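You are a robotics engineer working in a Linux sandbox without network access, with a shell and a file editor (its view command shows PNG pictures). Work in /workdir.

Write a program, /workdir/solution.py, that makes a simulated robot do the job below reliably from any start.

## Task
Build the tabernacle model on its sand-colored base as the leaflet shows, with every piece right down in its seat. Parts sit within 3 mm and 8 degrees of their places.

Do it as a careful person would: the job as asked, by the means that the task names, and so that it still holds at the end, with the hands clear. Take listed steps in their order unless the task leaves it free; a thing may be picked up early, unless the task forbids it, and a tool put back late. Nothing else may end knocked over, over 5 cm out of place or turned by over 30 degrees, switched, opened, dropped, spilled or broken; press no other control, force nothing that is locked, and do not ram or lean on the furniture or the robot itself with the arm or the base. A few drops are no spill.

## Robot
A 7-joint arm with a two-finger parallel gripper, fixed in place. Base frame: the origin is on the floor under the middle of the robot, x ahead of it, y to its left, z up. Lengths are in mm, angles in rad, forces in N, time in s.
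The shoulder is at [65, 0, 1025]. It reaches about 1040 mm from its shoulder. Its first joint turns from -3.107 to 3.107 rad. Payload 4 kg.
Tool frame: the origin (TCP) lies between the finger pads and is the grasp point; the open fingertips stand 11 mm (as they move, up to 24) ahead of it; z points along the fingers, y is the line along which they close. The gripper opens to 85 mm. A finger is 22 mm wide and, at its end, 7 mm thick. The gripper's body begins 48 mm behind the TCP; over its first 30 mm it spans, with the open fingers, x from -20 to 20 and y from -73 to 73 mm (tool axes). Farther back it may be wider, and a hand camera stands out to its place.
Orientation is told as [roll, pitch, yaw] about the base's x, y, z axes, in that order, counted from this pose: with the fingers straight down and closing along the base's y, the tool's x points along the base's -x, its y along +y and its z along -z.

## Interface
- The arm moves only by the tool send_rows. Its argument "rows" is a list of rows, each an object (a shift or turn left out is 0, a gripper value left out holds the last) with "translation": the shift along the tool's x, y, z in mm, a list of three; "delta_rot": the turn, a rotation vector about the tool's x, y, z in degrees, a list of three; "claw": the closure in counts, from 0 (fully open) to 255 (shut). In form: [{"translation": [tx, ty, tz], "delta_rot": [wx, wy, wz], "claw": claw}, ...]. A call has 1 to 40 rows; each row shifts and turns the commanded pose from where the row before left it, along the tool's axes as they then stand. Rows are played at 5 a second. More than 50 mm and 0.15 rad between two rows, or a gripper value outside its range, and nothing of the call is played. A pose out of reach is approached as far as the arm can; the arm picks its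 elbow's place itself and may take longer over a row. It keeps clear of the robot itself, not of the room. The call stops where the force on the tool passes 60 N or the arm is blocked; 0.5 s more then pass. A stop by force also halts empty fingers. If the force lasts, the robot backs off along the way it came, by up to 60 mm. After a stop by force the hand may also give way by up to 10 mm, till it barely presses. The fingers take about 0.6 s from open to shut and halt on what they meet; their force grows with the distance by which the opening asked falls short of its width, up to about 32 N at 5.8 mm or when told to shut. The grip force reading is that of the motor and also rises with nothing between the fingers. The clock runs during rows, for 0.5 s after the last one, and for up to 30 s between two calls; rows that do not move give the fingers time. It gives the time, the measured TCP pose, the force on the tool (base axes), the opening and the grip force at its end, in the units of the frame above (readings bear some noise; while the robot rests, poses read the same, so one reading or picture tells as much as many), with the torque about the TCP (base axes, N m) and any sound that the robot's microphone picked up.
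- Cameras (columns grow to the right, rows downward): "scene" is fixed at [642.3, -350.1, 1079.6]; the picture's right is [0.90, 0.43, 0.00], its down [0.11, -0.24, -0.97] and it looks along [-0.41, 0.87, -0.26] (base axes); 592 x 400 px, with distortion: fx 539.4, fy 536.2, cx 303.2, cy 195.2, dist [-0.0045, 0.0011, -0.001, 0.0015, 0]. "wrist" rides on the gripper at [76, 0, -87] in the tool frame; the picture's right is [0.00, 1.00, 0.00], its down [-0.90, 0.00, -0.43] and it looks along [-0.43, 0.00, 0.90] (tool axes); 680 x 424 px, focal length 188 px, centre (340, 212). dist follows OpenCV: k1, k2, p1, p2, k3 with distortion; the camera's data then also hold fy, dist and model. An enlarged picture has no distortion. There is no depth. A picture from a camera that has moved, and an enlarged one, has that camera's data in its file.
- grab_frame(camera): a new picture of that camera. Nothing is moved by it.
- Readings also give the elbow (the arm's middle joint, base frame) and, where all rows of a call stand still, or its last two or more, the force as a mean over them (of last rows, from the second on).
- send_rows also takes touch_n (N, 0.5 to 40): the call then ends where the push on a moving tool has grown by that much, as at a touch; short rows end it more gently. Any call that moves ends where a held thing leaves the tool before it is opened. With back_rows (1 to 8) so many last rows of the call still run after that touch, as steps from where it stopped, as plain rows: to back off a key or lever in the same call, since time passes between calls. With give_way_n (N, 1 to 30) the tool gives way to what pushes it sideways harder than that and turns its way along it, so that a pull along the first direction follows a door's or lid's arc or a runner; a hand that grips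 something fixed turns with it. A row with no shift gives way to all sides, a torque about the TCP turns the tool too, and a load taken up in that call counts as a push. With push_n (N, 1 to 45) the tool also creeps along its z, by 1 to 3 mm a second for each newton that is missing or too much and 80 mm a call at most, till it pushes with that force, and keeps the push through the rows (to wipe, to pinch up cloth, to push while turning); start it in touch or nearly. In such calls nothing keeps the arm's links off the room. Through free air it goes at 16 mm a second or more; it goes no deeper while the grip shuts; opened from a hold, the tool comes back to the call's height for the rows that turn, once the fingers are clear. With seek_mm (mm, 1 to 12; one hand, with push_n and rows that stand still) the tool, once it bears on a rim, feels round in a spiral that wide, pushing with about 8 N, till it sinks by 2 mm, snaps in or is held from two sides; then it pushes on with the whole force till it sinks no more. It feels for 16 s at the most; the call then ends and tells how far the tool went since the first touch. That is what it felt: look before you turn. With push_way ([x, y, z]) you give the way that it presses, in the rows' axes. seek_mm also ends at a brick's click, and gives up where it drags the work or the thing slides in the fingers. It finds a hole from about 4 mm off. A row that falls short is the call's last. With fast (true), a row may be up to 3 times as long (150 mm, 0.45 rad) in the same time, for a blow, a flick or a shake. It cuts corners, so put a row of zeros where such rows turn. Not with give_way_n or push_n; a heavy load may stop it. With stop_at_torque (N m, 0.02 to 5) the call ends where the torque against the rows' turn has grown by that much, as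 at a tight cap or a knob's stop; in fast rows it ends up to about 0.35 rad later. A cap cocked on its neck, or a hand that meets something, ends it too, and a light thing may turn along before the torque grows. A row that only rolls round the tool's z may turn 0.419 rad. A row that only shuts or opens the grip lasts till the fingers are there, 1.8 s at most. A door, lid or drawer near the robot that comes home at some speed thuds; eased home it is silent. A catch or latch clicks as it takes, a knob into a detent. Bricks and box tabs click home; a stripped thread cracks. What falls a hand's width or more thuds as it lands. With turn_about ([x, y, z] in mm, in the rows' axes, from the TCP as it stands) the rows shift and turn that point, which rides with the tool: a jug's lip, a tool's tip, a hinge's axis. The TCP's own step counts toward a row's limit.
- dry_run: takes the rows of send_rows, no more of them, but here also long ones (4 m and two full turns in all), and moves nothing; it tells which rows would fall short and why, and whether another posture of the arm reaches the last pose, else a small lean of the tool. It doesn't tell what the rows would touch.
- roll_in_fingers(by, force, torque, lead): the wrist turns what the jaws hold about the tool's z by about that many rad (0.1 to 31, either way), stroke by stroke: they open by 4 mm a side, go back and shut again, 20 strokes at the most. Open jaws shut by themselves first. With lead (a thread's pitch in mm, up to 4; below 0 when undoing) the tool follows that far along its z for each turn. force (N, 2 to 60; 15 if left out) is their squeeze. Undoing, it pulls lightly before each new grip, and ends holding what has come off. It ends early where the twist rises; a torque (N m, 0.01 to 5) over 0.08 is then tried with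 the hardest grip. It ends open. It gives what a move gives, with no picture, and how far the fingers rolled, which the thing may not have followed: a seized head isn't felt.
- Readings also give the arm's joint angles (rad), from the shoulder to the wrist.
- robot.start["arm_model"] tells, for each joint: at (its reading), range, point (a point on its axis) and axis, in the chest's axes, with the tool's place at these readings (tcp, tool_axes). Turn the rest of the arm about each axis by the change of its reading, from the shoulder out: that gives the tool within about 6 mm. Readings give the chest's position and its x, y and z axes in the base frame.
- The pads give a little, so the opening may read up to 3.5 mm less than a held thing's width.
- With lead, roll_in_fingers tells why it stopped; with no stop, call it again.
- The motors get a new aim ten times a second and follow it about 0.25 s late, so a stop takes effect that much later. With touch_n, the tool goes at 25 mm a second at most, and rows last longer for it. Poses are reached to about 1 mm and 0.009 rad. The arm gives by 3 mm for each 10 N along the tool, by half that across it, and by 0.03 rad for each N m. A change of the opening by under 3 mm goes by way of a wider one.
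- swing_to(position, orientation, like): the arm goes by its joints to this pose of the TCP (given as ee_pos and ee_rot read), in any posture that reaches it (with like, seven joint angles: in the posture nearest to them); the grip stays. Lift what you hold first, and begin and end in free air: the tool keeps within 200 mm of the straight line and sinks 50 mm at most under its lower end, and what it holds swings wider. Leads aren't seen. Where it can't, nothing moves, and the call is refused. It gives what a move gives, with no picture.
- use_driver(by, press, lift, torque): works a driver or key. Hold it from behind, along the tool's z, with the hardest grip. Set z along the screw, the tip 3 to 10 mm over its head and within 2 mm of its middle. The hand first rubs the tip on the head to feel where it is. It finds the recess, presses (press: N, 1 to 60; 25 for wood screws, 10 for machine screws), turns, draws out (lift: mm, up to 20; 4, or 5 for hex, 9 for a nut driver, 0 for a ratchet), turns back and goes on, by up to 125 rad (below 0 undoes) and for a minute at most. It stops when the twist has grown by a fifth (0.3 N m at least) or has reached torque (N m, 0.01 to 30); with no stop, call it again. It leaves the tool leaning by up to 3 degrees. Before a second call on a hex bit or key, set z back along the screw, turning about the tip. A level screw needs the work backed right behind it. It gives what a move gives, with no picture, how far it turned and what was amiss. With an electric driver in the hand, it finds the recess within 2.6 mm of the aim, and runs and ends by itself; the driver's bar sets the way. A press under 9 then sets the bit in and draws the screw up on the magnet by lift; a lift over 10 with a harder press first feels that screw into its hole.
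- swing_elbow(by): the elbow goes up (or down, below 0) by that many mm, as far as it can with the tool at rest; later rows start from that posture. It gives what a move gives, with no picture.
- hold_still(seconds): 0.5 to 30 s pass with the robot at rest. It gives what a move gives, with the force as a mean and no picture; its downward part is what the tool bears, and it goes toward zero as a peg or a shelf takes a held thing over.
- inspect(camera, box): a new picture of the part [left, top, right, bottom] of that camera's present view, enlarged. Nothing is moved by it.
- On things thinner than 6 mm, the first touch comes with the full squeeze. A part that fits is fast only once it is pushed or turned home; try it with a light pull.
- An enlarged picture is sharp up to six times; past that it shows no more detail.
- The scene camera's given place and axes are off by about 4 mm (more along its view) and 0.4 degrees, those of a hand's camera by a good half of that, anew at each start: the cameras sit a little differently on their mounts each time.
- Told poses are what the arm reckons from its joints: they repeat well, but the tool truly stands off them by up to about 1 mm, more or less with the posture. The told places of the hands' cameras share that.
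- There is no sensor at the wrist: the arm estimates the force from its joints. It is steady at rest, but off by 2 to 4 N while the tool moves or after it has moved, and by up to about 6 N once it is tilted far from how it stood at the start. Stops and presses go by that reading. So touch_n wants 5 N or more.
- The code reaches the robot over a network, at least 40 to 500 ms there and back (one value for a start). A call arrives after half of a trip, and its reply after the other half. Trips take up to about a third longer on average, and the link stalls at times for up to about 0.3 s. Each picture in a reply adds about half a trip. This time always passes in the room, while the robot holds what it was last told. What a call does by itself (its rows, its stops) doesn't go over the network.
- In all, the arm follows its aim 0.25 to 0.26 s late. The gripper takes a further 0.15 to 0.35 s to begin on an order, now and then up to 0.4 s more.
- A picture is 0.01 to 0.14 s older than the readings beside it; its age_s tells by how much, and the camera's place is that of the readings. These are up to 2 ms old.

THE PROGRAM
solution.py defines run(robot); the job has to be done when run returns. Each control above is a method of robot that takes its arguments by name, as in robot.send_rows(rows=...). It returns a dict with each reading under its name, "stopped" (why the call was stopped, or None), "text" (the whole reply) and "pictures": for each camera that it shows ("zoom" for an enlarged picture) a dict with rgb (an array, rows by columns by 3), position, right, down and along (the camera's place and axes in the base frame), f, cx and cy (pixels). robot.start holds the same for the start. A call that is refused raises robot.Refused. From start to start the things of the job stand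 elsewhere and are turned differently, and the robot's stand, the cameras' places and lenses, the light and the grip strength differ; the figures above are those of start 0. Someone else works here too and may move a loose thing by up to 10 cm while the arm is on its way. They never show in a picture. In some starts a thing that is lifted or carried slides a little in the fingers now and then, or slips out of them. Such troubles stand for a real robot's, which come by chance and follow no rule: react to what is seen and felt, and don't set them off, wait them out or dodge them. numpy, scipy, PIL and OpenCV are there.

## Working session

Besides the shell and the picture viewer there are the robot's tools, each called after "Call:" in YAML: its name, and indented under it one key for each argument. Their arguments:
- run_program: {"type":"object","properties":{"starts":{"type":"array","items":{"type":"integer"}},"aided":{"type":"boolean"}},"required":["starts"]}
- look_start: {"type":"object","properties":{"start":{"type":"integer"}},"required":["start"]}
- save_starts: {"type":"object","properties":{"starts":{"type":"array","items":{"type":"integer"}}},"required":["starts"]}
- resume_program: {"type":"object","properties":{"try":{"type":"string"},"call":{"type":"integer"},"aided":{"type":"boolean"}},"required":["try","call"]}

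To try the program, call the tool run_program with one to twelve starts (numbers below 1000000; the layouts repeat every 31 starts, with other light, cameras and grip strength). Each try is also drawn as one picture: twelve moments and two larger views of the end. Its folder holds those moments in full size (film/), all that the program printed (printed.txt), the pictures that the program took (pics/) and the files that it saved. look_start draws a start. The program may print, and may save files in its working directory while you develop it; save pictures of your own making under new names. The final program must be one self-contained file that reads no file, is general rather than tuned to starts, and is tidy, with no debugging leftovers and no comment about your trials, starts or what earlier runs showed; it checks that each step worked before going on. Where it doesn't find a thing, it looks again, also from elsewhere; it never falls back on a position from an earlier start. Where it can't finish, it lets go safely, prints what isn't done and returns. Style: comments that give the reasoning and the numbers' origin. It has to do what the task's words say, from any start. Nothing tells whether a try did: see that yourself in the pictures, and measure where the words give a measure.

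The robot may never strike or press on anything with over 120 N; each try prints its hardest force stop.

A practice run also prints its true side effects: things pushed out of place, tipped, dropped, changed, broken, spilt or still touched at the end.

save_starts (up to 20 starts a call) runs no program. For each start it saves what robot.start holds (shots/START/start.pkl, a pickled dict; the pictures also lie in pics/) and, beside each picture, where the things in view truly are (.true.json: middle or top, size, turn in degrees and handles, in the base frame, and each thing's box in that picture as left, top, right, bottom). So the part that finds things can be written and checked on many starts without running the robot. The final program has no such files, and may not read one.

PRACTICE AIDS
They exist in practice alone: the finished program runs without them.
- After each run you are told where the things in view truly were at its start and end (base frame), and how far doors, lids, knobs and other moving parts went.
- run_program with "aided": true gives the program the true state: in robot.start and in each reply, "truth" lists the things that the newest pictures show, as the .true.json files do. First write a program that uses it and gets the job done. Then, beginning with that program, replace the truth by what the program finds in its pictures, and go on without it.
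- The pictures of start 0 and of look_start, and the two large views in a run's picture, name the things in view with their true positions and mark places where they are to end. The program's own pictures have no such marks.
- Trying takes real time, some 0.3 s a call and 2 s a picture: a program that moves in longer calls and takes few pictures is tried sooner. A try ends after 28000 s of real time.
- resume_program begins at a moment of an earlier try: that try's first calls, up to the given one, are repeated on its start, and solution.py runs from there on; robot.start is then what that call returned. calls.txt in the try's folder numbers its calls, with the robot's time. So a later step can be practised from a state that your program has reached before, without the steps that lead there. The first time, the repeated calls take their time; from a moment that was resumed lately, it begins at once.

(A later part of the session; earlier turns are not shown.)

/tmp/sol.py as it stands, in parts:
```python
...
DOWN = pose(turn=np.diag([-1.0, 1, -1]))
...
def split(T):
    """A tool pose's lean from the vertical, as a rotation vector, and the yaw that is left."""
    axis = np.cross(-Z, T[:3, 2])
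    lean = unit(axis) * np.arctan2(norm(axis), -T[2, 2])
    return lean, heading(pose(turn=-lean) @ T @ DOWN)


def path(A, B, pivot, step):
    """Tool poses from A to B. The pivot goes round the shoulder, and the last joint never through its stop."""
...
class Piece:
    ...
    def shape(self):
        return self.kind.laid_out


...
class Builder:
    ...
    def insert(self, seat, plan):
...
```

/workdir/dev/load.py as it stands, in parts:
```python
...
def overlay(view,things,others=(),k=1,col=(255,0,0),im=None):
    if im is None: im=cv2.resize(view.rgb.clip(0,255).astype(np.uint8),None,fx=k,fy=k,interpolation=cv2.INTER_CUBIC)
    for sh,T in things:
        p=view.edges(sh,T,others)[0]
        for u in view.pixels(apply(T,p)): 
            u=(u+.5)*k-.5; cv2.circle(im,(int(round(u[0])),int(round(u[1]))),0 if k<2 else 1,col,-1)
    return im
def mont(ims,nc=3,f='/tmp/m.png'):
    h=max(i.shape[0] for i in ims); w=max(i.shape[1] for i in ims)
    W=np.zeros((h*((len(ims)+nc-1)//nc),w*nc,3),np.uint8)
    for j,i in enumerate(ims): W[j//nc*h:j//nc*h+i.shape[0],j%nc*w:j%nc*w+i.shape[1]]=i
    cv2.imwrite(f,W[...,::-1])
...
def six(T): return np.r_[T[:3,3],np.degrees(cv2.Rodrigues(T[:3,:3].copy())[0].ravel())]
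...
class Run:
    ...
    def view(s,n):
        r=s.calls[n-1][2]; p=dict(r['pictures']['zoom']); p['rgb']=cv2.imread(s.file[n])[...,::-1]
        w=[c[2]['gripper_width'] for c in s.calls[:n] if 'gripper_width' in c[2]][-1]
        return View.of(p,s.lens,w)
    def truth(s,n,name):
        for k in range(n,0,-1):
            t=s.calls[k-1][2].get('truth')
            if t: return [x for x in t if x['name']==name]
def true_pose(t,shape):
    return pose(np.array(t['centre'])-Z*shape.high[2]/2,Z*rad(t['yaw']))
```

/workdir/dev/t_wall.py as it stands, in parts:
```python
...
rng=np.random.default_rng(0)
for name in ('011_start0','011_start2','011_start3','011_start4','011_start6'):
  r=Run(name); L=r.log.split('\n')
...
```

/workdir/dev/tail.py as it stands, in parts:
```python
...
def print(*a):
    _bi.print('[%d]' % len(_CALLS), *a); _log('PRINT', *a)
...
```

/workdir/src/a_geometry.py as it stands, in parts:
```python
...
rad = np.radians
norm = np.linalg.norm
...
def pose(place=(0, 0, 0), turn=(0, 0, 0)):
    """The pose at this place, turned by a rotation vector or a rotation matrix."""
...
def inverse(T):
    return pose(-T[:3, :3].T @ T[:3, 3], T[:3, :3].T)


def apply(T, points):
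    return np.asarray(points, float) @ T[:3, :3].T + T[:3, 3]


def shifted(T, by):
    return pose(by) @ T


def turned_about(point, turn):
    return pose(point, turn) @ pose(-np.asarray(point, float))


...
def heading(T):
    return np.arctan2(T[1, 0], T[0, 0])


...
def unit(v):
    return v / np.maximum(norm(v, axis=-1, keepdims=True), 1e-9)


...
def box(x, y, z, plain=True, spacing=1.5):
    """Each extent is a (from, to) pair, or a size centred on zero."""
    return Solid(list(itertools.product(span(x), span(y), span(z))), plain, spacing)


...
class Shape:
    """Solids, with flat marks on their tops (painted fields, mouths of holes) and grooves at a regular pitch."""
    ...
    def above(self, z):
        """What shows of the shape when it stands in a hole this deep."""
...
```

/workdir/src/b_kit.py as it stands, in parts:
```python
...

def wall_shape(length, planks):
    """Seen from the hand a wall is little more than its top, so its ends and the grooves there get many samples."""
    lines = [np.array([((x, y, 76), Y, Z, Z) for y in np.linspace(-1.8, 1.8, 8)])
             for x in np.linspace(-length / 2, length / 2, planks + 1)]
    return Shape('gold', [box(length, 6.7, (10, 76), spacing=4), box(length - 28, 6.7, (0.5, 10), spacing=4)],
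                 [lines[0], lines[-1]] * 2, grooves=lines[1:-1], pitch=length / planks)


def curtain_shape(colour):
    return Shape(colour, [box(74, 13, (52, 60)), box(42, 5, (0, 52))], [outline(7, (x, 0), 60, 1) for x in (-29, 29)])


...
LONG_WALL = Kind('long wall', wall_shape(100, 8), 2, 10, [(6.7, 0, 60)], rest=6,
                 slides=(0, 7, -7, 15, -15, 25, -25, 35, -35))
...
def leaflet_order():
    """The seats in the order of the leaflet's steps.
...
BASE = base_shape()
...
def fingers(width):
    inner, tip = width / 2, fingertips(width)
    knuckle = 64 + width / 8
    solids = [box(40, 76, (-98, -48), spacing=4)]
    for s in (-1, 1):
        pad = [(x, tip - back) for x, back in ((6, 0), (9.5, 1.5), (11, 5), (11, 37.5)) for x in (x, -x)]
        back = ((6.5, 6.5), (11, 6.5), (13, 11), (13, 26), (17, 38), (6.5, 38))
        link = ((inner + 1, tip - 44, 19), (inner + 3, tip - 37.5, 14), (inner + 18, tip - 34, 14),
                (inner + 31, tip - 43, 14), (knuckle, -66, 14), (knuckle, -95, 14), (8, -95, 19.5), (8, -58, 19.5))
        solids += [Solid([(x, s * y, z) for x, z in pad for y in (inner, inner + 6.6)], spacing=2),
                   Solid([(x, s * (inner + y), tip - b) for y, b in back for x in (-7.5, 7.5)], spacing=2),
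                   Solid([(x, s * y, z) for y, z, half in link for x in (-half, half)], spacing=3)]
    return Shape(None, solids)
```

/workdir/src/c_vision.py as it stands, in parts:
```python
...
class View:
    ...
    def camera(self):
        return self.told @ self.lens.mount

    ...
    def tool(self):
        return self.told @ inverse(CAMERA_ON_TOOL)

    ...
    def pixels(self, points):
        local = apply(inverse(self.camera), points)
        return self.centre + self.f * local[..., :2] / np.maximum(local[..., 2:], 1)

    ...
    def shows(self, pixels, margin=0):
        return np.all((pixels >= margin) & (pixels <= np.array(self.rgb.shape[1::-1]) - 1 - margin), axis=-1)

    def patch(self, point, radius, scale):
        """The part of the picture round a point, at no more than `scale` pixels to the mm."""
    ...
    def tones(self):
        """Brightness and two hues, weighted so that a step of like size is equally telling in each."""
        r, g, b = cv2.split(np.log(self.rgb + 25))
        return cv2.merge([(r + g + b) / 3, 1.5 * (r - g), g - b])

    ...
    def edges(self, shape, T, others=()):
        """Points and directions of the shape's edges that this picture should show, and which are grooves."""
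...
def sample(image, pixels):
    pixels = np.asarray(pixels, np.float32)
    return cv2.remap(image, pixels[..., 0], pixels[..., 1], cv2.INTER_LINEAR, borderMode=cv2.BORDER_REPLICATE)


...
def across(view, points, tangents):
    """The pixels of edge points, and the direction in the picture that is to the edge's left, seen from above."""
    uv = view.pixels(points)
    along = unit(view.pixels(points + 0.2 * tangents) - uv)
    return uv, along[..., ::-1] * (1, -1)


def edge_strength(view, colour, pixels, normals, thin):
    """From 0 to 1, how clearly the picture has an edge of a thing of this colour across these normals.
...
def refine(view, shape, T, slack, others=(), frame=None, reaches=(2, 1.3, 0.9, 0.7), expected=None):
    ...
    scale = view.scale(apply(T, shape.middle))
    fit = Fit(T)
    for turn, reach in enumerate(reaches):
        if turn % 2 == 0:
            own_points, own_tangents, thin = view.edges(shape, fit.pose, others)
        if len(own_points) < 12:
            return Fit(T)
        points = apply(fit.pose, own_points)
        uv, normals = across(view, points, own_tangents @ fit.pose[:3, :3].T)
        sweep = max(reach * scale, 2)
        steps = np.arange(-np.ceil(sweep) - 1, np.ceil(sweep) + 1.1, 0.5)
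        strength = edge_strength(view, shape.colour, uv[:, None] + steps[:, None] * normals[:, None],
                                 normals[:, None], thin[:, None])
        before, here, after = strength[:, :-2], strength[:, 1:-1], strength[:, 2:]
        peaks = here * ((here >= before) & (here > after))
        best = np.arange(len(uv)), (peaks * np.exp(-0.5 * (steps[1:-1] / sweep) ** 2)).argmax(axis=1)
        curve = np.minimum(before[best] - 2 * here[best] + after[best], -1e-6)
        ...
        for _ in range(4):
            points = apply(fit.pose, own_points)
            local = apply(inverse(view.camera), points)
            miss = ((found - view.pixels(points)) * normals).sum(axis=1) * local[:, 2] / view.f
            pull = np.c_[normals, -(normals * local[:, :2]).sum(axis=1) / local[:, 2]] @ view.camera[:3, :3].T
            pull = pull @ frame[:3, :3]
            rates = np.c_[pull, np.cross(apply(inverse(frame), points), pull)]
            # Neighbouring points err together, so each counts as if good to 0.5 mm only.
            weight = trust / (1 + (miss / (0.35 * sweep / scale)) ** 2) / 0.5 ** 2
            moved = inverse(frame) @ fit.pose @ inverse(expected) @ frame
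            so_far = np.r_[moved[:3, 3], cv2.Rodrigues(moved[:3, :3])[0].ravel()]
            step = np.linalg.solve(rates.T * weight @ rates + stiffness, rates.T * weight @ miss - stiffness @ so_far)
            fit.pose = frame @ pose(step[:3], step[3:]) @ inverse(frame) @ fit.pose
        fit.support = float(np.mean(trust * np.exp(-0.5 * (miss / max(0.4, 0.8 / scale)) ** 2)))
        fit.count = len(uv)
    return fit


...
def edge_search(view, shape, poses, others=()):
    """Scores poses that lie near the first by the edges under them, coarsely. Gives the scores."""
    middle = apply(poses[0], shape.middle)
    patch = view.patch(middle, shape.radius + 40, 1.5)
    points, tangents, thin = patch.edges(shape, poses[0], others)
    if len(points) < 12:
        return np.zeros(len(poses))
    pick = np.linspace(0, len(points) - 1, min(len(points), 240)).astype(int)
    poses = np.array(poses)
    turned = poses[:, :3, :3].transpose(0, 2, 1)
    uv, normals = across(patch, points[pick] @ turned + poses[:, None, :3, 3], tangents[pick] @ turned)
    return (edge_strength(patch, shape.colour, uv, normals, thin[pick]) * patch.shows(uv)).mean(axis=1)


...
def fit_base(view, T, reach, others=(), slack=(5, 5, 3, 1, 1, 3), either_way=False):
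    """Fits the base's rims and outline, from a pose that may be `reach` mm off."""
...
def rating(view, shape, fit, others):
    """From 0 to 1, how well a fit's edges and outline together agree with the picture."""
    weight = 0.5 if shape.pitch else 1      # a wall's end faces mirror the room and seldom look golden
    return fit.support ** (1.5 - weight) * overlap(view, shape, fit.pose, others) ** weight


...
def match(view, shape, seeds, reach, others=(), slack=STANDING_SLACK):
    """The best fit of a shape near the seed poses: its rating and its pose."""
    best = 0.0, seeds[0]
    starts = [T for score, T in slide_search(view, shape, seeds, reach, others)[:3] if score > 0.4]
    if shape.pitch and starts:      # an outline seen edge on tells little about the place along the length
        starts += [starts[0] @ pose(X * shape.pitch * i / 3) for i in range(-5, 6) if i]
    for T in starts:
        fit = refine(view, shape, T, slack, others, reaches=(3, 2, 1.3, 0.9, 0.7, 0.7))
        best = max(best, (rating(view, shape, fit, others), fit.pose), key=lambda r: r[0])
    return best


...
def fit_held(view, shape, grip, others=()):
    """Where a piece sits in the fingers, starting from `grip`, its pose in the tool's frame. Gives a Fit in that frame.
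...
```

```bash
cd /workdir/dev && sed -i "s/'011_start2',//" t_wall.py && python t_wall.py | tail -16; cat > t_held.py <<'E'
from load import *
K={s.kind.name:s.kind for s in leaflet_order()}
for name in sys.argv[1:]:
  r=Run(name); L=r.log.split('\n'); first=False
  for i,l in enumerate(L):
    if 'PLAN' in l: first=True
    m=re.search(r'\[(\d+)\]   held (\w+ wall) ([\d.]+)',l)
    if not m or not first: continue
    first=False
    n=int(m.group(1)); k=K[m.group(2)]; v=r.view(n); tr=r.truth(n,m.group(2))
    t=max(tr,key=lambda t:t['centre'][2])
    T=shifted(true_pose(t,k.shape),Z*(r.base[2,3]-758)); G=inverse(v.tool)@T
    yaw=heading(G@DOWN); G=pose(turn=-Z*(yaw-np.round(yaw/np.pi)*np.pi))@G; G[1,3]=0
    out=[]; t0=time.time()
    for off,pitch in (((0,0,0),0),((0,0,-5),0),((0,0,0),5),((2,0,3),-8)):
        S=pose(off)@turned_about(Z*16,Y*rad(pitch))@G
        f=fit_held(v,k.shape,S); out.append('%.2f %s %.1f |'%(f.support,(f.pose[:3,3]-G[:3,3])[::2].round(1),six(f.pose@inverse(G))[4]))
    print(name[-1],n,m.group(2)[:5],t['tilt'],*out,'t%.1f'%((time.time()-t0)/4))
E
python t_held.py 011_start0 011_start3 011_start4 011_start6
```

```text
0 357 long 0.75 [-1.9 -0.3 -0.3] 0.75 [-1.9 -0.3 -0.3] 0.75 [-1.9 -0.2 -0.3] [0.48 0.55] t2.2
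0 388 long 0.75 [-1.5 -0.6 -0.3] 0.75 [-1.5 -0.6 -0.4] 0.75 [-1.5 -0.6 -0.4] [0.49 0.69] t2.3
0 401 long 0.65 [-1.8 -0.3 -0.3] 0.66 [-1.8 -0.4 -0.3] 0.65 [-1.8 -0.3 -0.3] [0.48 0.57] t2.3
3 327 short 0.65 [-1.4  0.6 -0.3] 0.65 [-1.2  0.5 -0.4] 0.65 [-1.4  0.6 -0.3] [0.41 0.46] t2.4
3 379 long 0.68 [-1.5  0.2 -0.5] 0.68 [-1.5  0.2 -0.5] 0.68 [-1.3  0.3 -0.6] [0.48 0.49] t2.4
3 396 long 0.68 [-1.5  0.8 -0.4] 0.68 [-1.3  0.7 -0.5] 0.68 [-1.4  0.8 -0.5] [0.45 0.52] t2.2
3 427 long 0.69 [-1.3  1.1 -0.4] 0.61 [11.9  0.2  0.1] 0.69 [-1.2  1.1 -0.4] [0.44 0.56] t2.2
4 322 short 0.72 [-0.3  0.7 -0.3] 0.72 [-0.3  0.6 -0.3] 0.72 [-0.4  0.7 -0.3] [0.48 0.51] t2.2
4 349 long 0.74 [-1.   0.6 -0.4] 0.74 [-1.1  0.5 -0.3] 0.73 [-1.1  0.6 -0.3] [0.49 0.58] t2.2
4 366 long 0.74 [-1.6  0.9 -0.3] 0.74 [-1.5  0.8 -0.4] 0.74 [-1.8  0.9 -0.2] [0.51 0.69] t2.1
4 383 long 0.73 [-1.2  0.5 -0.3] 0.72 [-1.   0.5 -0.4] 0.71 [-1.1  0.5 -0.4] [0.49 0.58] t2.3
4 397 long 0.76 [-1.1  0.6 -0.3] 0.76 [-1.2  0.6 -0.2] 0.76 [-1.1  0.6 -0.3] [0.53 0.6 ] t2.3
6 385 short 0.71 [-2.8 -0.7 -0.4] 0.70 [-2.6 -0.7 -0.4] 0.71 [-2.7 -0.7 -0.4] [0.47 0.54] t2.0
6 403 long 0.69 [-2.3 -0.4 -0.6] 0.70 [-2.3 -0.4 -0.6] 0.69 [-2.5 -0.4 -0.5] [0.5 0.6] t2.1
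6 420 long 0.76 [-2.  -0.7 -0.8] 0.77 [-2.1 -0.6 -0.7] 0.76 [-2.1 -0.6 -0.8] [0.59 0.62] t2.0
6 437 long 0.74 [23.   0.1 -0.2] 0.75 [23.2  0.1 -0.2] 0.72 [-1.8 -0.2 -0.4] [0.58 0.68] t1.9
0 319 short 0 0.77 [0.2 0.6] 0.1 | 0.79 [0.1 1. ] 0.1 | 0.81 [0.2 1.4] 0.7 | 0.76 [1.7 0.3] 1.1 | t1.8
0 346 long  1 0.81 [0.  1.7] 0.0 | 0.81 [0.  1.7] 0.0 | 0.82 [0.  1.7] 0.0 | 0.83 [1.8 0.3] 0.5 | t1.8
0 363 long  0 0.69 [-1.2  1. ] -0.2 | 0.68 [-0.9  0.8] -0.0 | 0.72 [-10.9   2.8] -6.3 | 0.68 [-0.9  0.9] -0.1 | t1.5
0 394 long  1 0.84 [-1.1  1. ] -0.0 | 0.85 [-1.1  0.9] -0.0 | 0.85 [-1.   0.9] 0.0 | 0.84 [-1.1  0.9] -0.0 | t2.1
0 407 long  0 0.73 [-0.3  1.6] -0.0 | 0.80 [-7.1  1.2] -4.8 | 0.75 [1.5 0.6] 0.5 | 0.82 [-8.8  1.3] -6.0 | t1.6
3 333 short 1 0.86 [0.  1.7] -0.0 | 0.86 [0.  1.6] -0.0 | 0.87 [0.7 1.1] 0.3 | 0.85 [2.4 0.1] 0.9 | t1.1
3 368 short 0 0.87 [0.  2.2] 0.0 | 0.87 [0.  2.2] 0.0 | 0.88 [0.2 2.2] 0.2 | 0.85 [0.6 1.7] 0.2 | t1.1
3 385 long  0 0.72 [0.4 0.8] 0.3 | 0.74 [0.1 1.1] 0.2 | 0.75 [0.2 1.4] 0.7 | 0.74 [0.6 1.1] 0.8 | t1.4
3 402 long  0 0.66 [-1.3  2.4] -0.2 | 0.66 [-1.   2.1] -0.0 | 0.65 [-0.7  2. ] 0.1 | 0.63 [-0.7  1.8] 0.1 | t1.4
3 433 long  0 0.62 [-1.2  2.5] -0.3 | 0.62 [-1.1  2.4] -0.3 | 0.62 [-1.   2.4] -0.2 | 0.62 [-1.1  2.4] -0.3 | t1.6
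3 446 long  1 0.79 [-10.5   2.3] -6.4 | 0.78 [-10.5   2.2] -6.4 | 0.79 [-10.5   2.3] -6.4 | 0.64 [2.1 1.4] 1.6 | t1.4
4 328 short 0 0.83 [-0.   1.6] -0.1 | 0.83 [-0.   1.5] -0.0 | 0.85 [1.1 0.7] 0.2 | 0.85 [ 2.5 -0.3] 0.7 | t1.4
4 355 long  0 0.80 [0.3 0.8] 0.2 | 0.81 [0.  1.2] 0.1 | 0.83 [-0.4  1.5] 0.0 | 0.83 [1.5 0.1] 0.5 | t1.4
4 372 long  0 0.82 [-0.1  1.4] 0.0 | 0.82 [-0.   1.4] 0.0 | 0.83 [-0.2  1.6] -0.0 | 0.82 [-0.1  1.5] -0.1 | t1.3
4 389 long  0 0.82 [-0.   1.7] 0.0 | 0.82 [0.  1.6] 0.0 | 0.83 [-0.1  1.7] -0.0 | 0.81 [0.3 1.4] 0.1 | t1.4
4 404 long  1 0.84 [0.2 2. ] 0.2 | 0.84 [0.2 2. ] 0.2 | 0.87 [2.1 0.9] 1.1 | 0.87 [2.8 0.4] 1.4 | t1.5
6 392 short 1 0.83 [1.9 0. ] 1.5 | 0.81 [-0.   1.6] 1.2 | 0.83 [ 2.7 -0.4] 1.9 | 0.83 [ 3.5 -1. ] 2.2 | t1.4
6 409 long  4 0.16 [-0.  -0.1] -0.0 | 0.34 [-17.4 -10.7] -13.1 | 0.26 [-2.9 -2.7] -1.8 | 0.27 [-6.9 25.9] -8.0 | t1.3
6 426 long  0 0.90 [-2.   1.7] -2.1 | 0.90 [-2.   1.7] -2.1 | 0.90 [0.6 1.4] -0.5 | 0.90 [-2.7  1.4] -2.8 | t1.3
6 443 long  0 0.90 [0.8 2. ] 0.6 | 0.91 [1.  2.1] 0.8 | 0.91 [1.5 2.8] 1.4 | 0.89 [-0.2  0.7] -0.7 | t1.3
```

```bash
cd /workdir && cat > dev/sub.py <<'E'
def sub(p,*pairs):
    p='/workdir/'+p; s=open(p).read()
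    for a,b in pairs:
        assert s.count(a)==1,(p,s.count(a),a); s=s.replace(a,b)
    open(p,'w').write(s)
def between(p,a,b,new):
    p='/workdir/'+p; s=open(p).read(); i=s.index(a); j=s.index(b,i) if b else len(s)
    open(p,'w').write(s[:i]+new+s[j:])
E
cd dev && cat > /tmp/t.py <<'E'
import sys; sys.path.insert(0,'/workdir/dev')
from load import *
from scipy.signal import find_peaks
# groove and end positions, back-projected with the true pose, for held walls
for name,ns in (('011_start0',(346,363,394,407)),('011_start3',(385,446)),('011_start4',(355,372,389,404))):
  r=Run(name)
  for n in ns:
    v=r.view(n); t=max(r.truth(n,'long wall'),key=lambda t:t['centre'][2]); k=LONG_WALL
    T=shifted(true_pose(t,k.shape),Z*(r.base[2,3]-758)); G=inverse(v.tool)@T
    yaw=heading(G@DOWN); G=pose(turn=-Z*(yaw-np.round(yaw/np.pi)*np.pi))@G; G[1,3]=0.4; T=v.tool@G
    if apply(inverse(T),v.camera[:3,3])[0]<0: T=T@pose(turn=Z*np.pi)
    xs=np.arange(-60,60,.05); P=apply(T,np.c_[xs,0*xs,0*xs+76])
    L=np.mean([sample(v.tones[...,0].copy(),v.pixels(P+T[:3,1]*y)[None])[0] for y in (-1,0,1)],axis=0)
    pk,pr=find_peaks(-L,prominence=.08,width=(2,40))
    g=xs[pk]; g=g[abs(g)<44]; i=np.round(g/12.5)
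    print(name[-1],n,'cam',apply(inverse(T),v.camera[:3,3]).round(0),i.astype(int),np.round(g-12.5*i,2))
E
python /tmp/t.py
```

```text
0 346 cam [ 82.   2. 174.] [-3 -2 -1  0  2  3] [1.8  1.85 1.55 1.65 1.75 1.15]
0 363 cam [ 62.   2. 174.] [-3 -3 -1  0  2  3] [-2.05  0.1  -0.85  0.05 -0.6  -0.5 ]
0 394 cam [ 61.   3. 175.] [-3 -2  1  2  3] [-0.3  -0.45 -0.5  -0.8  -0.95]
0 407 cam [ 62.   3. 187.] [-3 -2 -1  0  2  3] [1.45 1.3  1.1  1.1  0.9  0.9 ]
3 385 cam [ 83.   1. 174.] [-3 -2 -1  1  3] [ 1.55  1.25  1.1  -0.25 -0.25]
3 446 cam [ 62.   0. 187.] [0 2 3] [0.85 0.15 0.15]
4 355 cam [ 85.   0. 172.] [-3 -2 -1  0  2  3] [1.7  1.5  1.45 0.9  0.75 0.4 ]
4 372 cam [ 78.  -0. 171.] [-3 -2  1  3] [1.7 1.2 1.1 0.5]
4 389 cam [ 86.  -0. 172.] [-2 -1  0  1  2  3] [1.8  1.85 1.45 1.35 1.45 0.85]
4 404 cam [ 84.  -1. 172.] [-3 -2 -1  0  2  3] [2.55 2.15 1.95 1.3  0.9  0.5 ]
```

```bash
cd /workdir/dev && python - <<'E'
from sub import *
between('src/b_kit.py','def wall_shape','def curtain_shape','''def wall_shape(length, planks):
    """Seen from the hand a wall is little more than its top, so its ends and the grooves there get many samples."""
    def line(x, z):
        return np.array([((x, y, z), Y, Z, Z) for y in np.linspace(-1.8, 1.8, 8)])
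    return Shape('gold', [box(length - 0.4, 6.7, (10, 75.4), spacing=4), box(length - 28, 6.7, (0.5, 10), spacing=4)],
                 [line(s * (length / 2 - 0.2), 75.4) for s in (-1, 1, -1, 1)],
                 grooves=[line(length * (i / planks - 0.5), 74.9) for i in range(1, planks)], pitch=length / planks)


''')
sub('src/c_vision.py',
('''    """The pixels of edge points, and the direction in the picture that is to the edge's left, seen from above."""
    uv = view.pixels(points)
    along = unit(view.pixels(points + 0.2 * tangents) - uv)
    return uv, along[..., ::-1] * (1, -1)
''','''    """The pixels of edge points; the direction in the picture that is to the edge's left, seen from above; and how
    much each point counts, which is little on an edge that runs along the line of sight."""
    uv = view.pixels(points)
    along = unit(view.pixels(points + 0.2 * tangents) - uv)
    return uv, along[..., ::-1] * (1, -1), norm(np.cross(unit(points - view.camera[:3, 3]), tangents), axis=-1)
'''),
("uv, normals = across(view,","uv, normals, counts = across(view,"),
("weight = trust / (1","weight = counts * trust / (1"),
("float(np.mean(trust * np.exp(-0.5 * (miss / max(0.4, 0.8 / scale)) ** 2)))","float(np.average(trust * np.exp(-0.5 * (miss / max(0.4, 0.8 / scale)) ** 2), weights=counts))"),
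("uv, normals = across(patch,","uv, normals, counts = across(patch,"),
("return (edge_strength(patch, shape.colour, uv, normals, thin[pick]) * patch.shows(uv)).mean(axis=1)",
 "return np.average(edge_strength(patch, shape.colour, uv, normals, thin[pick]) * patch.shows(uv), 1, counts)"),
('''        starts += [starts[0] @ pose(X * shape.pitch * i / 3) for i in range(-5, 6) if i]
''','''        along = apply(inverse(starts[0]), seeds[0][:3, 3])[0]
        starts = [starts[0] @ pose(X * (along + x)) for x in np.arange(-reach, reach + 1, shape.pitch / 3)]
'''),
('''        best = max(best, (rating(view, shape, fit, others), fit.pose), key=lambda r: r[0])
''','''        doubt = 0.004 * norm((fit.pose - seeds[0])[:2, 3]) if shape.pitch else 0
        best = max(best, (rating(view, shape, fit, others) - doubt, fit.pose), key=lambda r: r[0])
'''))
E
python t_wall.py; python t_held.py 011_start0 011_start3 011_start4 011_start6
```

```text
0 313 short 0.70 [-0.5  0.1 -0.3] 0.67 [-0.8  0.1 -0.3] 0.66 [-0.7  0.1 -0.2] [0.47 0.5 ] t1.0
0 340 long 0.69 [-0.9 -0.3 -0.1] 0.63 [-0.9 -0.3 -0.1] 0.67 [-0.9 -0.3 -0.1] [0.47 0.47] t0.9
0 357 long 0.75 [-1.6 -0.2 -0.1] 0.70 [-1.7 -0.2 -0.1] 0.72 [-1.7 -0.1 -0.1] [0.47 0.54] t0.9
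0 388 long 0.72 [-1.1 -0.5 -0.4] 0.70 [-1.2 -0.5 -0.1] 0.70 [-1.2 -0.5 -0.1] [0.48 0.66] t0.9
0 401 long 0.68 [-1.4 -0.3 -0.1] 0.63 [-1.4 -0.3 -0. ] 0.65 [-1.4 -0.3 -0.1] [0.49 0.49] t0.9
3 327 short 0.59 [-0.6  0.6 -0.2] 0.63 [-1.2  0.6 -0.2] 0.63 [-1.1  0.7 -0.3] [0.41 0.42] t0.9
3 379 long 0.66 [-1.1  0.2 -0.2] 0.62 [-1.1  0.2 -0.1] 0.63 [-1.1  0.3 -0.2] [0.43 0.44] t0.9
3 396 long 0.64 [-1.   0.8 -0.2] 0.60 [-1.   0.8 -0.2] 0.61 [-1.   0.9 -0.2] [0.41 0.54] t0.9
3 427 long 0.69 [-0.7  1.1 -0.1] 0.65 [-0.7  1.  -0.1] 0.65 [-0.8  1.1 -0.2] [0.45 0.6 ] t0.9
4 322 short 0.65 [ 0.2  0.6 -0.2] 0.73 [-0.4  0.6 -0.2] 0.62 [ 0.1  0.7 -0.2] [0.48 0.46] t0.8
4 349 long 0.75 [-0.7  0.6 -0.2] 0.70 [-0.7  0.5 -0.2] 0.71 [-0.8  0.6 -0.2] [0.48 0.5 ] t0.8
4 366 long 0.74 [-1.3  0.9 -0.1] 0.70 [11.2  0.6  0.1] 0.71 [-1.3  0.9 -0.1] [0.49 0.71] t0.9
4 383 long 0.75 [0.5 0.5 0.1] 0.67 [0.6 0.9 0.1] 0.71 [0.5 0.5 0.1] [0.48 0.53] t0.9
4 397 long 0.77 [-0.6  0.5 -0.3] 0.73 [-0.7  0.4 -0. ] 0.74 [-0.7  0.5 -0. ] [0.51 0.52] t0.8
6 385 short 0.74 [-2.8 -0.5 -0.3] 0.55 [-1.9 -0.5 -0.2] 0.73 [-2.8 -0.5 -0.3] [0.49 0.47] t0.9
6 403 long 0.70 [-1.8 -0.2 -0.5] 0.67 [-2.  -0.3 -0.2] 0.70 [-2.  -0.2 -0.2] [0.5  0.53] t0.9
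6 420 long 0.73 [-1.8 -0.7 -0.4] 0.69 [-1.8 -0.7 -0.4] 0.70 [-1.6 -0.6 -0.5] [0.48 0.49] t0.9
6 437 long 0.71 [-1.9 -0.2  0. ] 0.71 [10.1  0.2 -0. ] 0.68 [-1.9 -0.2  0. ] [0.49 0.74] t0.9
0 319 short 0 0.86 [-0.   0.7] -0.1 | 0.86 [0.  0.7] -0.1 | 0.84 [ 2.2 -0.5] 1.5 | 0.84 [ 3.3 -1.4] 2.0 | t1.8
0 346 long  1 0.90 [0.  1.3] 0.0 | 0.91 [0.1 1.2] 0.0 | 0.91 [0.5 0.9] 0.2 | 0.90 [0.7 0.8] 0.2 | t1.4
0 363 long  0 0.75 [-0.1 -0.2] 0.0 | 0.85 [ 3.2 -2.5] 3.0 | 0.81 [5.9 7.1] 5.1 | 0.85 [ 0.7 -0.8] 0.8 | t1.7
0 394 long  1 0.92 [ 1.  -0.9] 1.2 | 0.92 [ 1.1 -0.9] 1.2 | 0.84 [ 6.  -4.6] 4.9 | 0.91 [ 1.  -0.9] 1.1 | t2.0
0 407 long  0 0.84 [-0.4  2.4] -0.0 | 0.87 [-5.3 -4.5] -4.8 | 0.82 [ 4.4 11. ] 5.0 | 0.90 [-6. -3.] -5.2 | t1.8
3 333 short 1 0.81 [-0.   1.3] -0.1 | 0.80 [0.1 1.2] 0.0 | 0.87 [0.4 0.8] -0.1 | 0.86 [0.5 0.8] -0.2 | t1.8
3 368 short 0 0.90 [0.  1.7] 0.0 | 0.90 [0.1 1.7] 0.0 | 0.91 [0.8 1.2] 0.4 | 0.89 [1.2 0.9] 0.5 | t1.2
3 385 long  0 0.85 [0.3 0.5] 0.1 | 0.87 [0.1 0.9] 0.0 | 0.86 [0.9 0.4] 1.0 | 0.84 [ 1. -4.] 0.1 | t1.8
3 402 long  0 0.81 [ 1.6 -0.3] 1.5 | 0.82 [ 2.2 -0.8] 1.9 | 0.77 [5.9 6.8] 5.1 | 0.81 [ 2.5 -1. ] 2.0 | t2.1
3 433 long  0 0.84 [-0.4  1.3] 0.2 | 0.75 [-0.   0.9] 0.1 | 0.80 [6.  6.8] 5.0 | 0.83 [-0.4  1.3] 0.0 | t2.0
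3 446 long  1 0.81 [-0.1 -0.1] 0.0 | 0.84 [-1.2  2.3] -0.0 | 0.82 [5.  1.4] 3.9 | 0.83 [-0.9 -2.5] -0.9 | t2.0
4 328 short 0 0.85 [0.  1.1] 0.0 | 0.85 [0.  1.1] 0.0 | 0.84 [0.6 0.8] 0.3 | 0.84 [0.  0.7] -0.8 | t1.8
4 355 long  0 0.88 [0.2 0.4] 0.2 | 0.89 [0.1 0.6] 0.1 | 0.90 [0.5 0.3] 0.4 | 0.89 [0.4 0.3] -0.2 | t1.3
4 372 long  0 0.91 [0.  1.1] 0.0 | 0.91 [0. 1.] 0.0 | 0.90 [0.2 0.9] 0.2 | 0.89 [0.4 0.8] 0.2 | t1.3
4 389 long  0 0.90 [0.  1.2] -0.0 | 0.91 [0.1 1.2] -0.0 | 0.91 [0.4 0.9] 0.2 | 0.89 [0.4 0.8] -0.4 | t1.3
4 404 long  1 0.91 [0.  1.9] 0.0 | 0.91 [0.  1.9] 0.0 | 0.91 [1.2 1.1] 1.0 | 0.89 [1.7 0.7] 0.7 | t1.9
6 392 short 1 0.90 [0.2 0.6] 0.5 | 0.79 [-0.   0.5] 0.1 | 0.85 [ 3.5 -1.2] 2.9 | 0.83 [ 3.3 -1.4] 2.0 | t1.9
6 409 long  4 0.14 [-0.1 -0.1] -0.0 | 0.33 [-2.  -8.7] -2.1 | 0.28 [4.  1.3] 3.2 | 0.24 [-6.5  7.5] -7.6 | t2.0
6 426 long  0 0.90 [ 0.8 -0.2] -0.3 | 0.87 [-0.1 -5.3] -2.0 | 0.90 [5.2 1.3] 3.4 | 0.85 [-7.  -1.2] -8.0 | t1.9
6 443 long  0 0.90 [ 2.2 -2.7] 0.0 | 0.81 [  5.6 -12.1] -0.0 | 0.85 [5.5 3.3] 5.0 | 0.87 [-5.  -4.1] -8.0 | t1.6
```

```bash
cd /workdir/dev && cat > /tmp/t.py <<'E'
import sys; sys.path.insert(0,'/workdir/dev')
from load import *
ims=[]
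for name,n,off,pitch in (('011_start0',407,(0,0,0),0),('011_start0',407,(0,0,0),5),('011_start0',407,(0,0,-5),0),('011_start6',443,(0,0,0),0),('011_start6',443,(0,0,-5),0),('011_start6',443,(2,0,3),-8)):
    r=Run(name); v=r.view(n); t=max(r.truth(n,'long wall'),key=lambda t:t['centre'][2]); k=LONG_WALL
    T=shifted(true_pose(t,k.shape),Z*(r.base[2,3]-758)); G=inverse(v.tool)@T
    yaw=heading(G@DOWN); G=pose(turn=-Z*(yaw-np.round(yaw/np.pi)*np.pi))@G; G[1,3]=0
    S=pose(off)@turned_about(Z*16,Y*rad(pitch))@G; f=fit_held(v,k.shape,S)
    im=overlay(v,[(k.shape,v.tool@f.pose)],k=2.5); u=int(v.pixels(apply(v.tool@f.pose,(0,0,75)))[0]*2.5)
    p,_,thin=v.edges(k.shape,v.tool@f.pose); print(len(p),thin.sum(),f.support,six(f.pose@inverse(G)))
    ims.append(im[100:1060,u-100:u+100])
mont(ims,6)
E
python /tmp/t.py
```

```text
94 0 0.8383951628743955 [-0.38 -0.15  2.37 -0.04 -0.01  0.11]
114 0 0.816277725979487 [-2.98 -0.14  9.59  0.01  5.   -0.03]
90 0 0.8703008356043349 [ 1.68 -0.18 -2.56 -0.04 -4.82  0.09]
48 0 0.8986161142940311 [ 2.17 -0.37 -2.72  0.05  0.   -0.1 ]
46 0 0.8134214741726238 [  5.66  -0.51 -12.08  -0.08  -0.01   0.01]
58 0 0.8667751574121945 [ 3.2  -0.2   4.47 -0.   -7.99  0.  ]
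```

View /tmp/m.png

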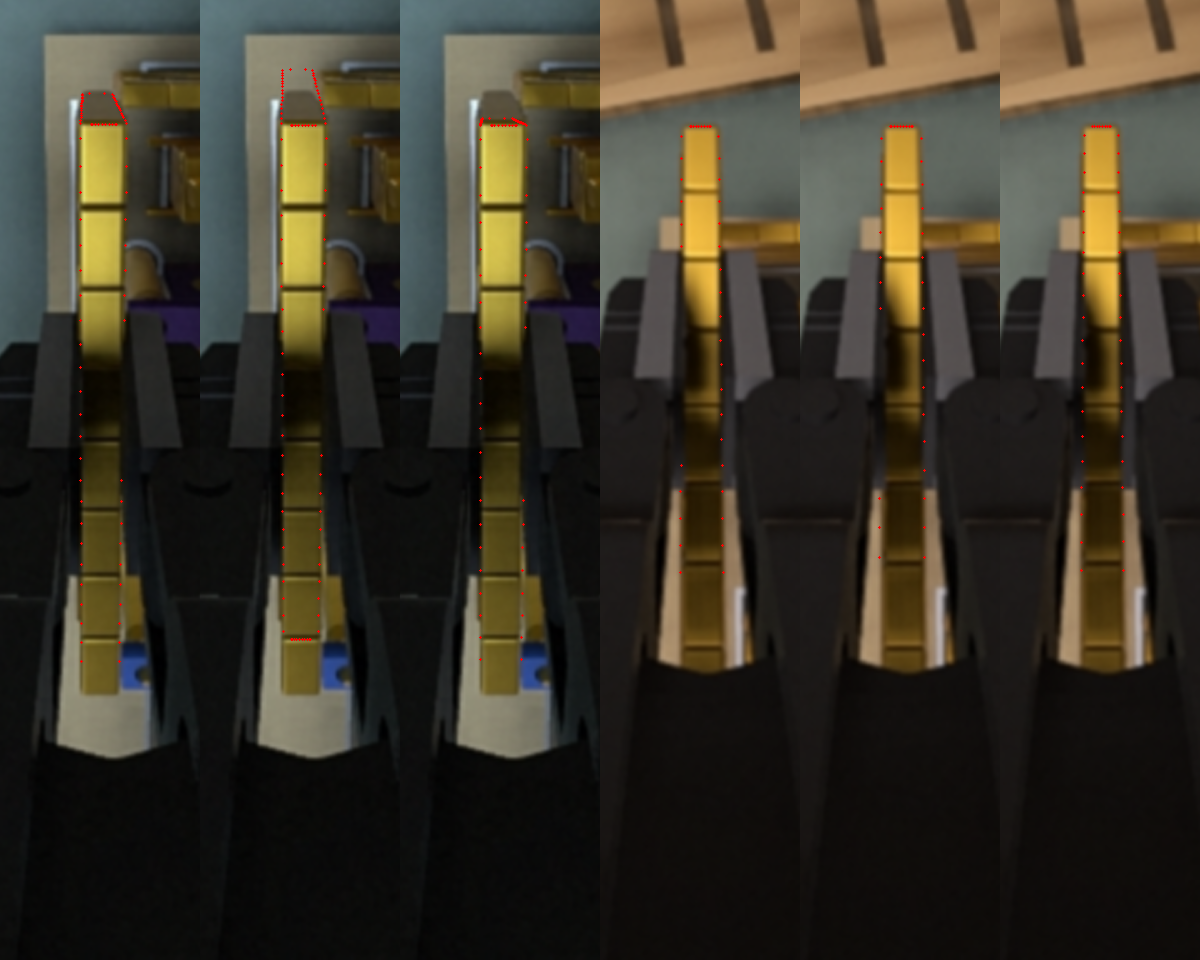

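```bash
cd /workdir/dev && python - <<'E'
from sub import *
between('src/b_kit.py','def wall_shape','def curtain_shape','''def wall_shape(length, planks):
    """Seen from the hand a wall is little more than its top, so its ends and the grooves there get many samples."""
    lines = [np.array([((x, y, 75), Y, Z, Z) for y in np.linspace(-1.8, 1.8, 8)])
             for x in np.linspace(-length / 2, length / 2, planks + 1)]
    return Shape('gold', [box(length, 6.7, (10, 75), spacing=4), box(length - 28, 6.7, (0.5, 10), spacing=4)],
                 [lines[0], lines[-1]] * 2, grooves=lines[1:-1], pitch=length / planks)


''')
sub('src/b_kit.py',("box(40, 76, (-98, -48), spacing=4)","box(40, 76, (-98, -53), spacing=4)"))
E
python t_wall.py; python t_held.py 011_start0 011_start3 011_start4 011_start6
```

```text
0 313 short 0.78 [-0.7  0.2 -0.3] 0.74 [-0.8  0.1 -0.2] 0.75 [-0.9  0.2 -0.2] [0.55 0.54] t1.3
0 340 long 0.73 [-0.6 -0.3 -0.2] 0.70 [-0.5 -0.3 -0.3] 0.71 [-0.7 -0.3 -0.2] [0.59 0.57] t1.1
0 357 long 0.79 [-1.8 -0.2 -0.1] 0.75 [-1.6 -0.2 -0.2] 0.76 [-1.7 -0.2 -0.1] [0.58 0.57] t1.1
0 388 long 0.79 [-1.1 -0.5 -0.3] 0.74 [-1.1 -0.5 -0.2] 0.76 [-1.3 -0.5 -0.2] [0.59 0.7 ] t1.3
0 401 long 0.74 [-1.4 -0.3 -0.2] 0.70 [-1.5 -0.3 -0.2] 0.71 [-1.5 -0.3 -0.2] [0.58 0.56] t1.6
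3 327 short 0.70 [-0.9  0.6 -0.3] 0.66 [-1.   0.6 -0.3] 0.67 [-0.9  0.7 -0.3] [0.48 0.5 ] t1.5
3 379 long 0.72 [-0.9  0.2 -0.4] 0.68 [-0.9  0.2 -0.4] 0.70 [-0.8  0.3 -0.5] [0.57 0.54] t1.6
3 396 long 0.74 [-1.   0.8 -0.3] 0.69 [-0.9  0.8 -0.4] 0.71 [-1.   0.9 -0.3] [0.54 0.58] t1.5
3 427 long 0.74 [-0.8  1.  -0.3] 0.69 [-0.8  1.  -0.3] 0.70 [-0.9  1.1 -0.3] [0.53 0.62] t1.6
4 322 short 0.76 [-0.1  0.6 -0.2] 0.73 [-0.2  0.6 -0.2] 0.73 [-0.1  0.7 -0.2] [0.58 0.54] t1.5
4 349 long 0.79 [-0.9  0.6 -0.1] 0.74 [-0.9  0.6 -0.1] 0.75 [-0.9  0.6 -0.1] [0.59 0.59] t1.5
4 366 long 0.79 [-1.5  0.8 -0.1] 0.74 [-1.4  0.8 -0.1] 0.75 [-1.3  0.9 -0.1] [0.6  0.73] t1.5
4 383 long 0.77 [-0.5  0.5 -0.4] 0.71 [-0.6  0.8 -0.3] 0.73 [-0.5  0.5 -0.3] [0.59 0.61] t1.5
4 397 long 0.78 [-0.4  0.5 -0.5] 0.76 [-0.8  0.5 -0.1] 0.77 [-0.8  0.5 -0.1] [0.63 0.6 ] t1.5
6 385 short 0.73 [-2.5 -0.5 -0.3] 0.68 [-2.2 -0.6 -0.4] 0.71 [-2.5 -0.5 -0.3] [0.57 0.53] t1.5
6 403 long 0.77 [-1.9 -0.2 -0.6] 0.73 [-1.9 -0.2 -0.6] 0.73 [-1.9 -0.2 -0.6] [0.59 0.58] t1.5
6 420 long 0.77 [-1.8 -0.7 -0.7] 0.73 [-1.9 -0.7 -0.6] 0.75 [-1.9 -0.6 -0.7] [0.59 0.57] t1.5
6 437 long 0.69 [-2.4 -0.5 -0.5] 0.66 [-2.3 -0.2 -0.5] 0.66 [-2.3 -0.4 -0.5] [0.57 0.58] t1.5
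0 319 short 0 0.79 [0.1 0.3] 0.1 | 0.81 [0.1 0.5] 0.1 | 0.83 [0.1 0.9] 0.6 | 0.81 [ 2.5 -1. ] 1.2 | t1.9
0 346 long  1 0.81 [0.4 0.9] 0.2 | 0.82 [0.  1.2] 0.0 | 0.83 [0.2 1.1] 0.1 | 0.84 [1.3 0.3] 0.3 | t1.7
0 363 long  0 0.80 [-1.1  0.5] -0.1 | 0.80 [-0.8  0.3] 0.0 | 0.80 [-0.6  0.2] 0.2 | 0.80 [-0.8  0.3] 0.0 | t1.7
0 394 long  1 0.88 [-1.   0.4] 0.1 | 0.88 [-0.9  0.3] 0.1 | 0.87 [-0.7  0.3] 0.2 | 0.87 [-0.9  0.3] 0.1 | t1.7
0 407 long  0 0.82 [-0.2  1.3] -0.0 | 0.85 [1.6 0.2] 0.7 | 0.86 [2. 0.] 0.8 | 0.85 [1.8 0.1] 0.7 | t1.7
3 333 short 1 0.88 [0.3 0.8] 0.0 | 0.89 [0.1 1.1] 0.0 | 0.89 [0.9 0.6] 0.3 | 0.89 [ 2.3 -0.4] 0.8 | t1.2
3 368 short 0 0.90 [0.  1.7] 0.0 | 0.90 [0.  1.7] 0.0 | 0.91 [0.4 1.6] 0.3 | 0.88 [0.6 1.2] 0.2 | t1.2
3 385 long  0 0.75 [0.3 0.4] 0.2 | 0.76 [0.1 0.6] 0.2 | 0.77 [0.3 0.7] 0.8 | 0.76 [ 2.5 -0.9] 1.3 | t1.5
3 402 long  0 0.74 [-1.4  1.9] -0.2 | 0.73 [-1.1  1.7] -0.1 | 0.73 [-0.8  1.5] 0.1 | 0.72 [-0.9  1.5] -0.0 | t1.6
3 433 long  0 0.71 [-2.   2.5] -0.7 | 0.70 [-1.2  2. ] -0.3 | 0.69 [-1.   1.9] -0.2 | 0.69 [-1.1  1.8] -0.3 | t1.5
3 446 long  1 0.73 [-0.3  1.9] 0.2 | 0.81 [-1.3  2.7] 0.1 | 0.80 [0.3 2. ] 0.9 | 0.79 [0.7 1.7] 1.0 | t1.5
4 328 short 0 0.83 [0.2 0.8] 0.0 | 0.85 [-0.  1.] -0.0 | 0.87 [0.9 0.3] 0.1 | 0.88 [ 2.3 -0.7] 0.6 | t1.4
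4 355 long  0 0.83 [0.2 0.5] 0.2 | 0.84 [0.  0.6] 0.1 | 0.86 [-0.3  0.9] 0.1 | 0.86 [ 1.4 -0.3] 0.5 | t1.6
4 372 long  0 0.85 [-0.   0.9] 0.0 | 0.84 [-0.   0.9] 0.0 | 0.85 [-0.1  1. ] 0.1 | 0.84 [0.  0.9] 0.0 | t1.6
4 389 long  0 0.85 [0.3 0.8] 0.1 | 0.85 [0.  1.1] 0.0 | 0.85 [0.1 1.1] 0.1 | 0.85 [0.5 0.8] 0.2 | t1.9
4 404 long  1 0.86 [0.2 1.5] 0.2 | 0.83 [0.2 1.5] 0.3 | 0.89 [0.6 1.5] 0.8 | 0.90 [ 2.8 -0.1] 1.4 | t1.9
6 392 short 1 0.85 [ 1.5 -0.2] 1.3 | 0.86 [ 2.1 -0.6] 1.6 | 0.85 [ 2.6 -0.9] 1.9 | 0.85 [ 3.5 -1.5] 2.2 | t1.8
6 409 long  4 0.12 [-0.1 -0.2] -0.1 | 0.28 [-3.7 10.1] -5.2 | 0.27 [3.8 1.4] 3.2 | 0.28 [-6.8 25.3] -8.0 | t2.0
6 426 long  0 0.87 [1.5 1.5] 0.2 | 0.87 [1.6 1.4] 0.2 | 0.88 [1.9 1.4] 0.4 | 0.88 [1.2 1.4] -0.1 | t1.9
6 443 long  0 0.91 [1.1 1.7] 0.6 | 0.90 [1.2 1.7] 0.8 | 0.91 [1.7 2.4] 1.4 | 0.90 [0.  0.3] -0.8 | t1.9
```

```bash
cd /workdir/dev && cat > /tmp/t.py <<'E'
import sys; sys.path.insert(0,'/workdir/dev')
from load import *
ims=[]; S=leaflet_order()
for name,n,k in (('011_start0',410,17),('011_start4',392,17),('011_start4',407,18),('011_start3',449,18)):
    r=Run(name); v=r.view(n); t=max(r.truth(n,'long wall'),key=lambda t:t['centre'][2])
    others=[(s.kind.seated,r.base@s.pose) for s in S[:k]]+[(LONG_WALL.shape,true_pose(t,LONG_WALL.shape))]
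    f=fit_base(v,r.base,0,others,(1.5,1.5,.7,.15,.15,.5)); print(f.support,f.count,six(inverse(r.base)@f.pose))
    v.rgb=255*(v.rgb.clip(0,255)/255)**.6
    ims.append(overlay(v,[(BASE,f.pose)],others,k=2)[:600,380:1040])
mont(ims,2)
E
python /tmp/t.py
```

```text
0.4864489302052242 175 [ 0.05 -0.18 -0.36 -0.02 -0.03  0.1 ]
0.4255621345690326 158 [-0.79 -0.26 -0.36 -0.06 -0.09 -0.02]
0.4574174775931123 136 [-1.02 -0.55 -0.37 -0.04 -0.08 -0.03]
0.37393112469479967 175 [-1.53 -0.05 -0.23 -0.07 -0.16  0.18]
```

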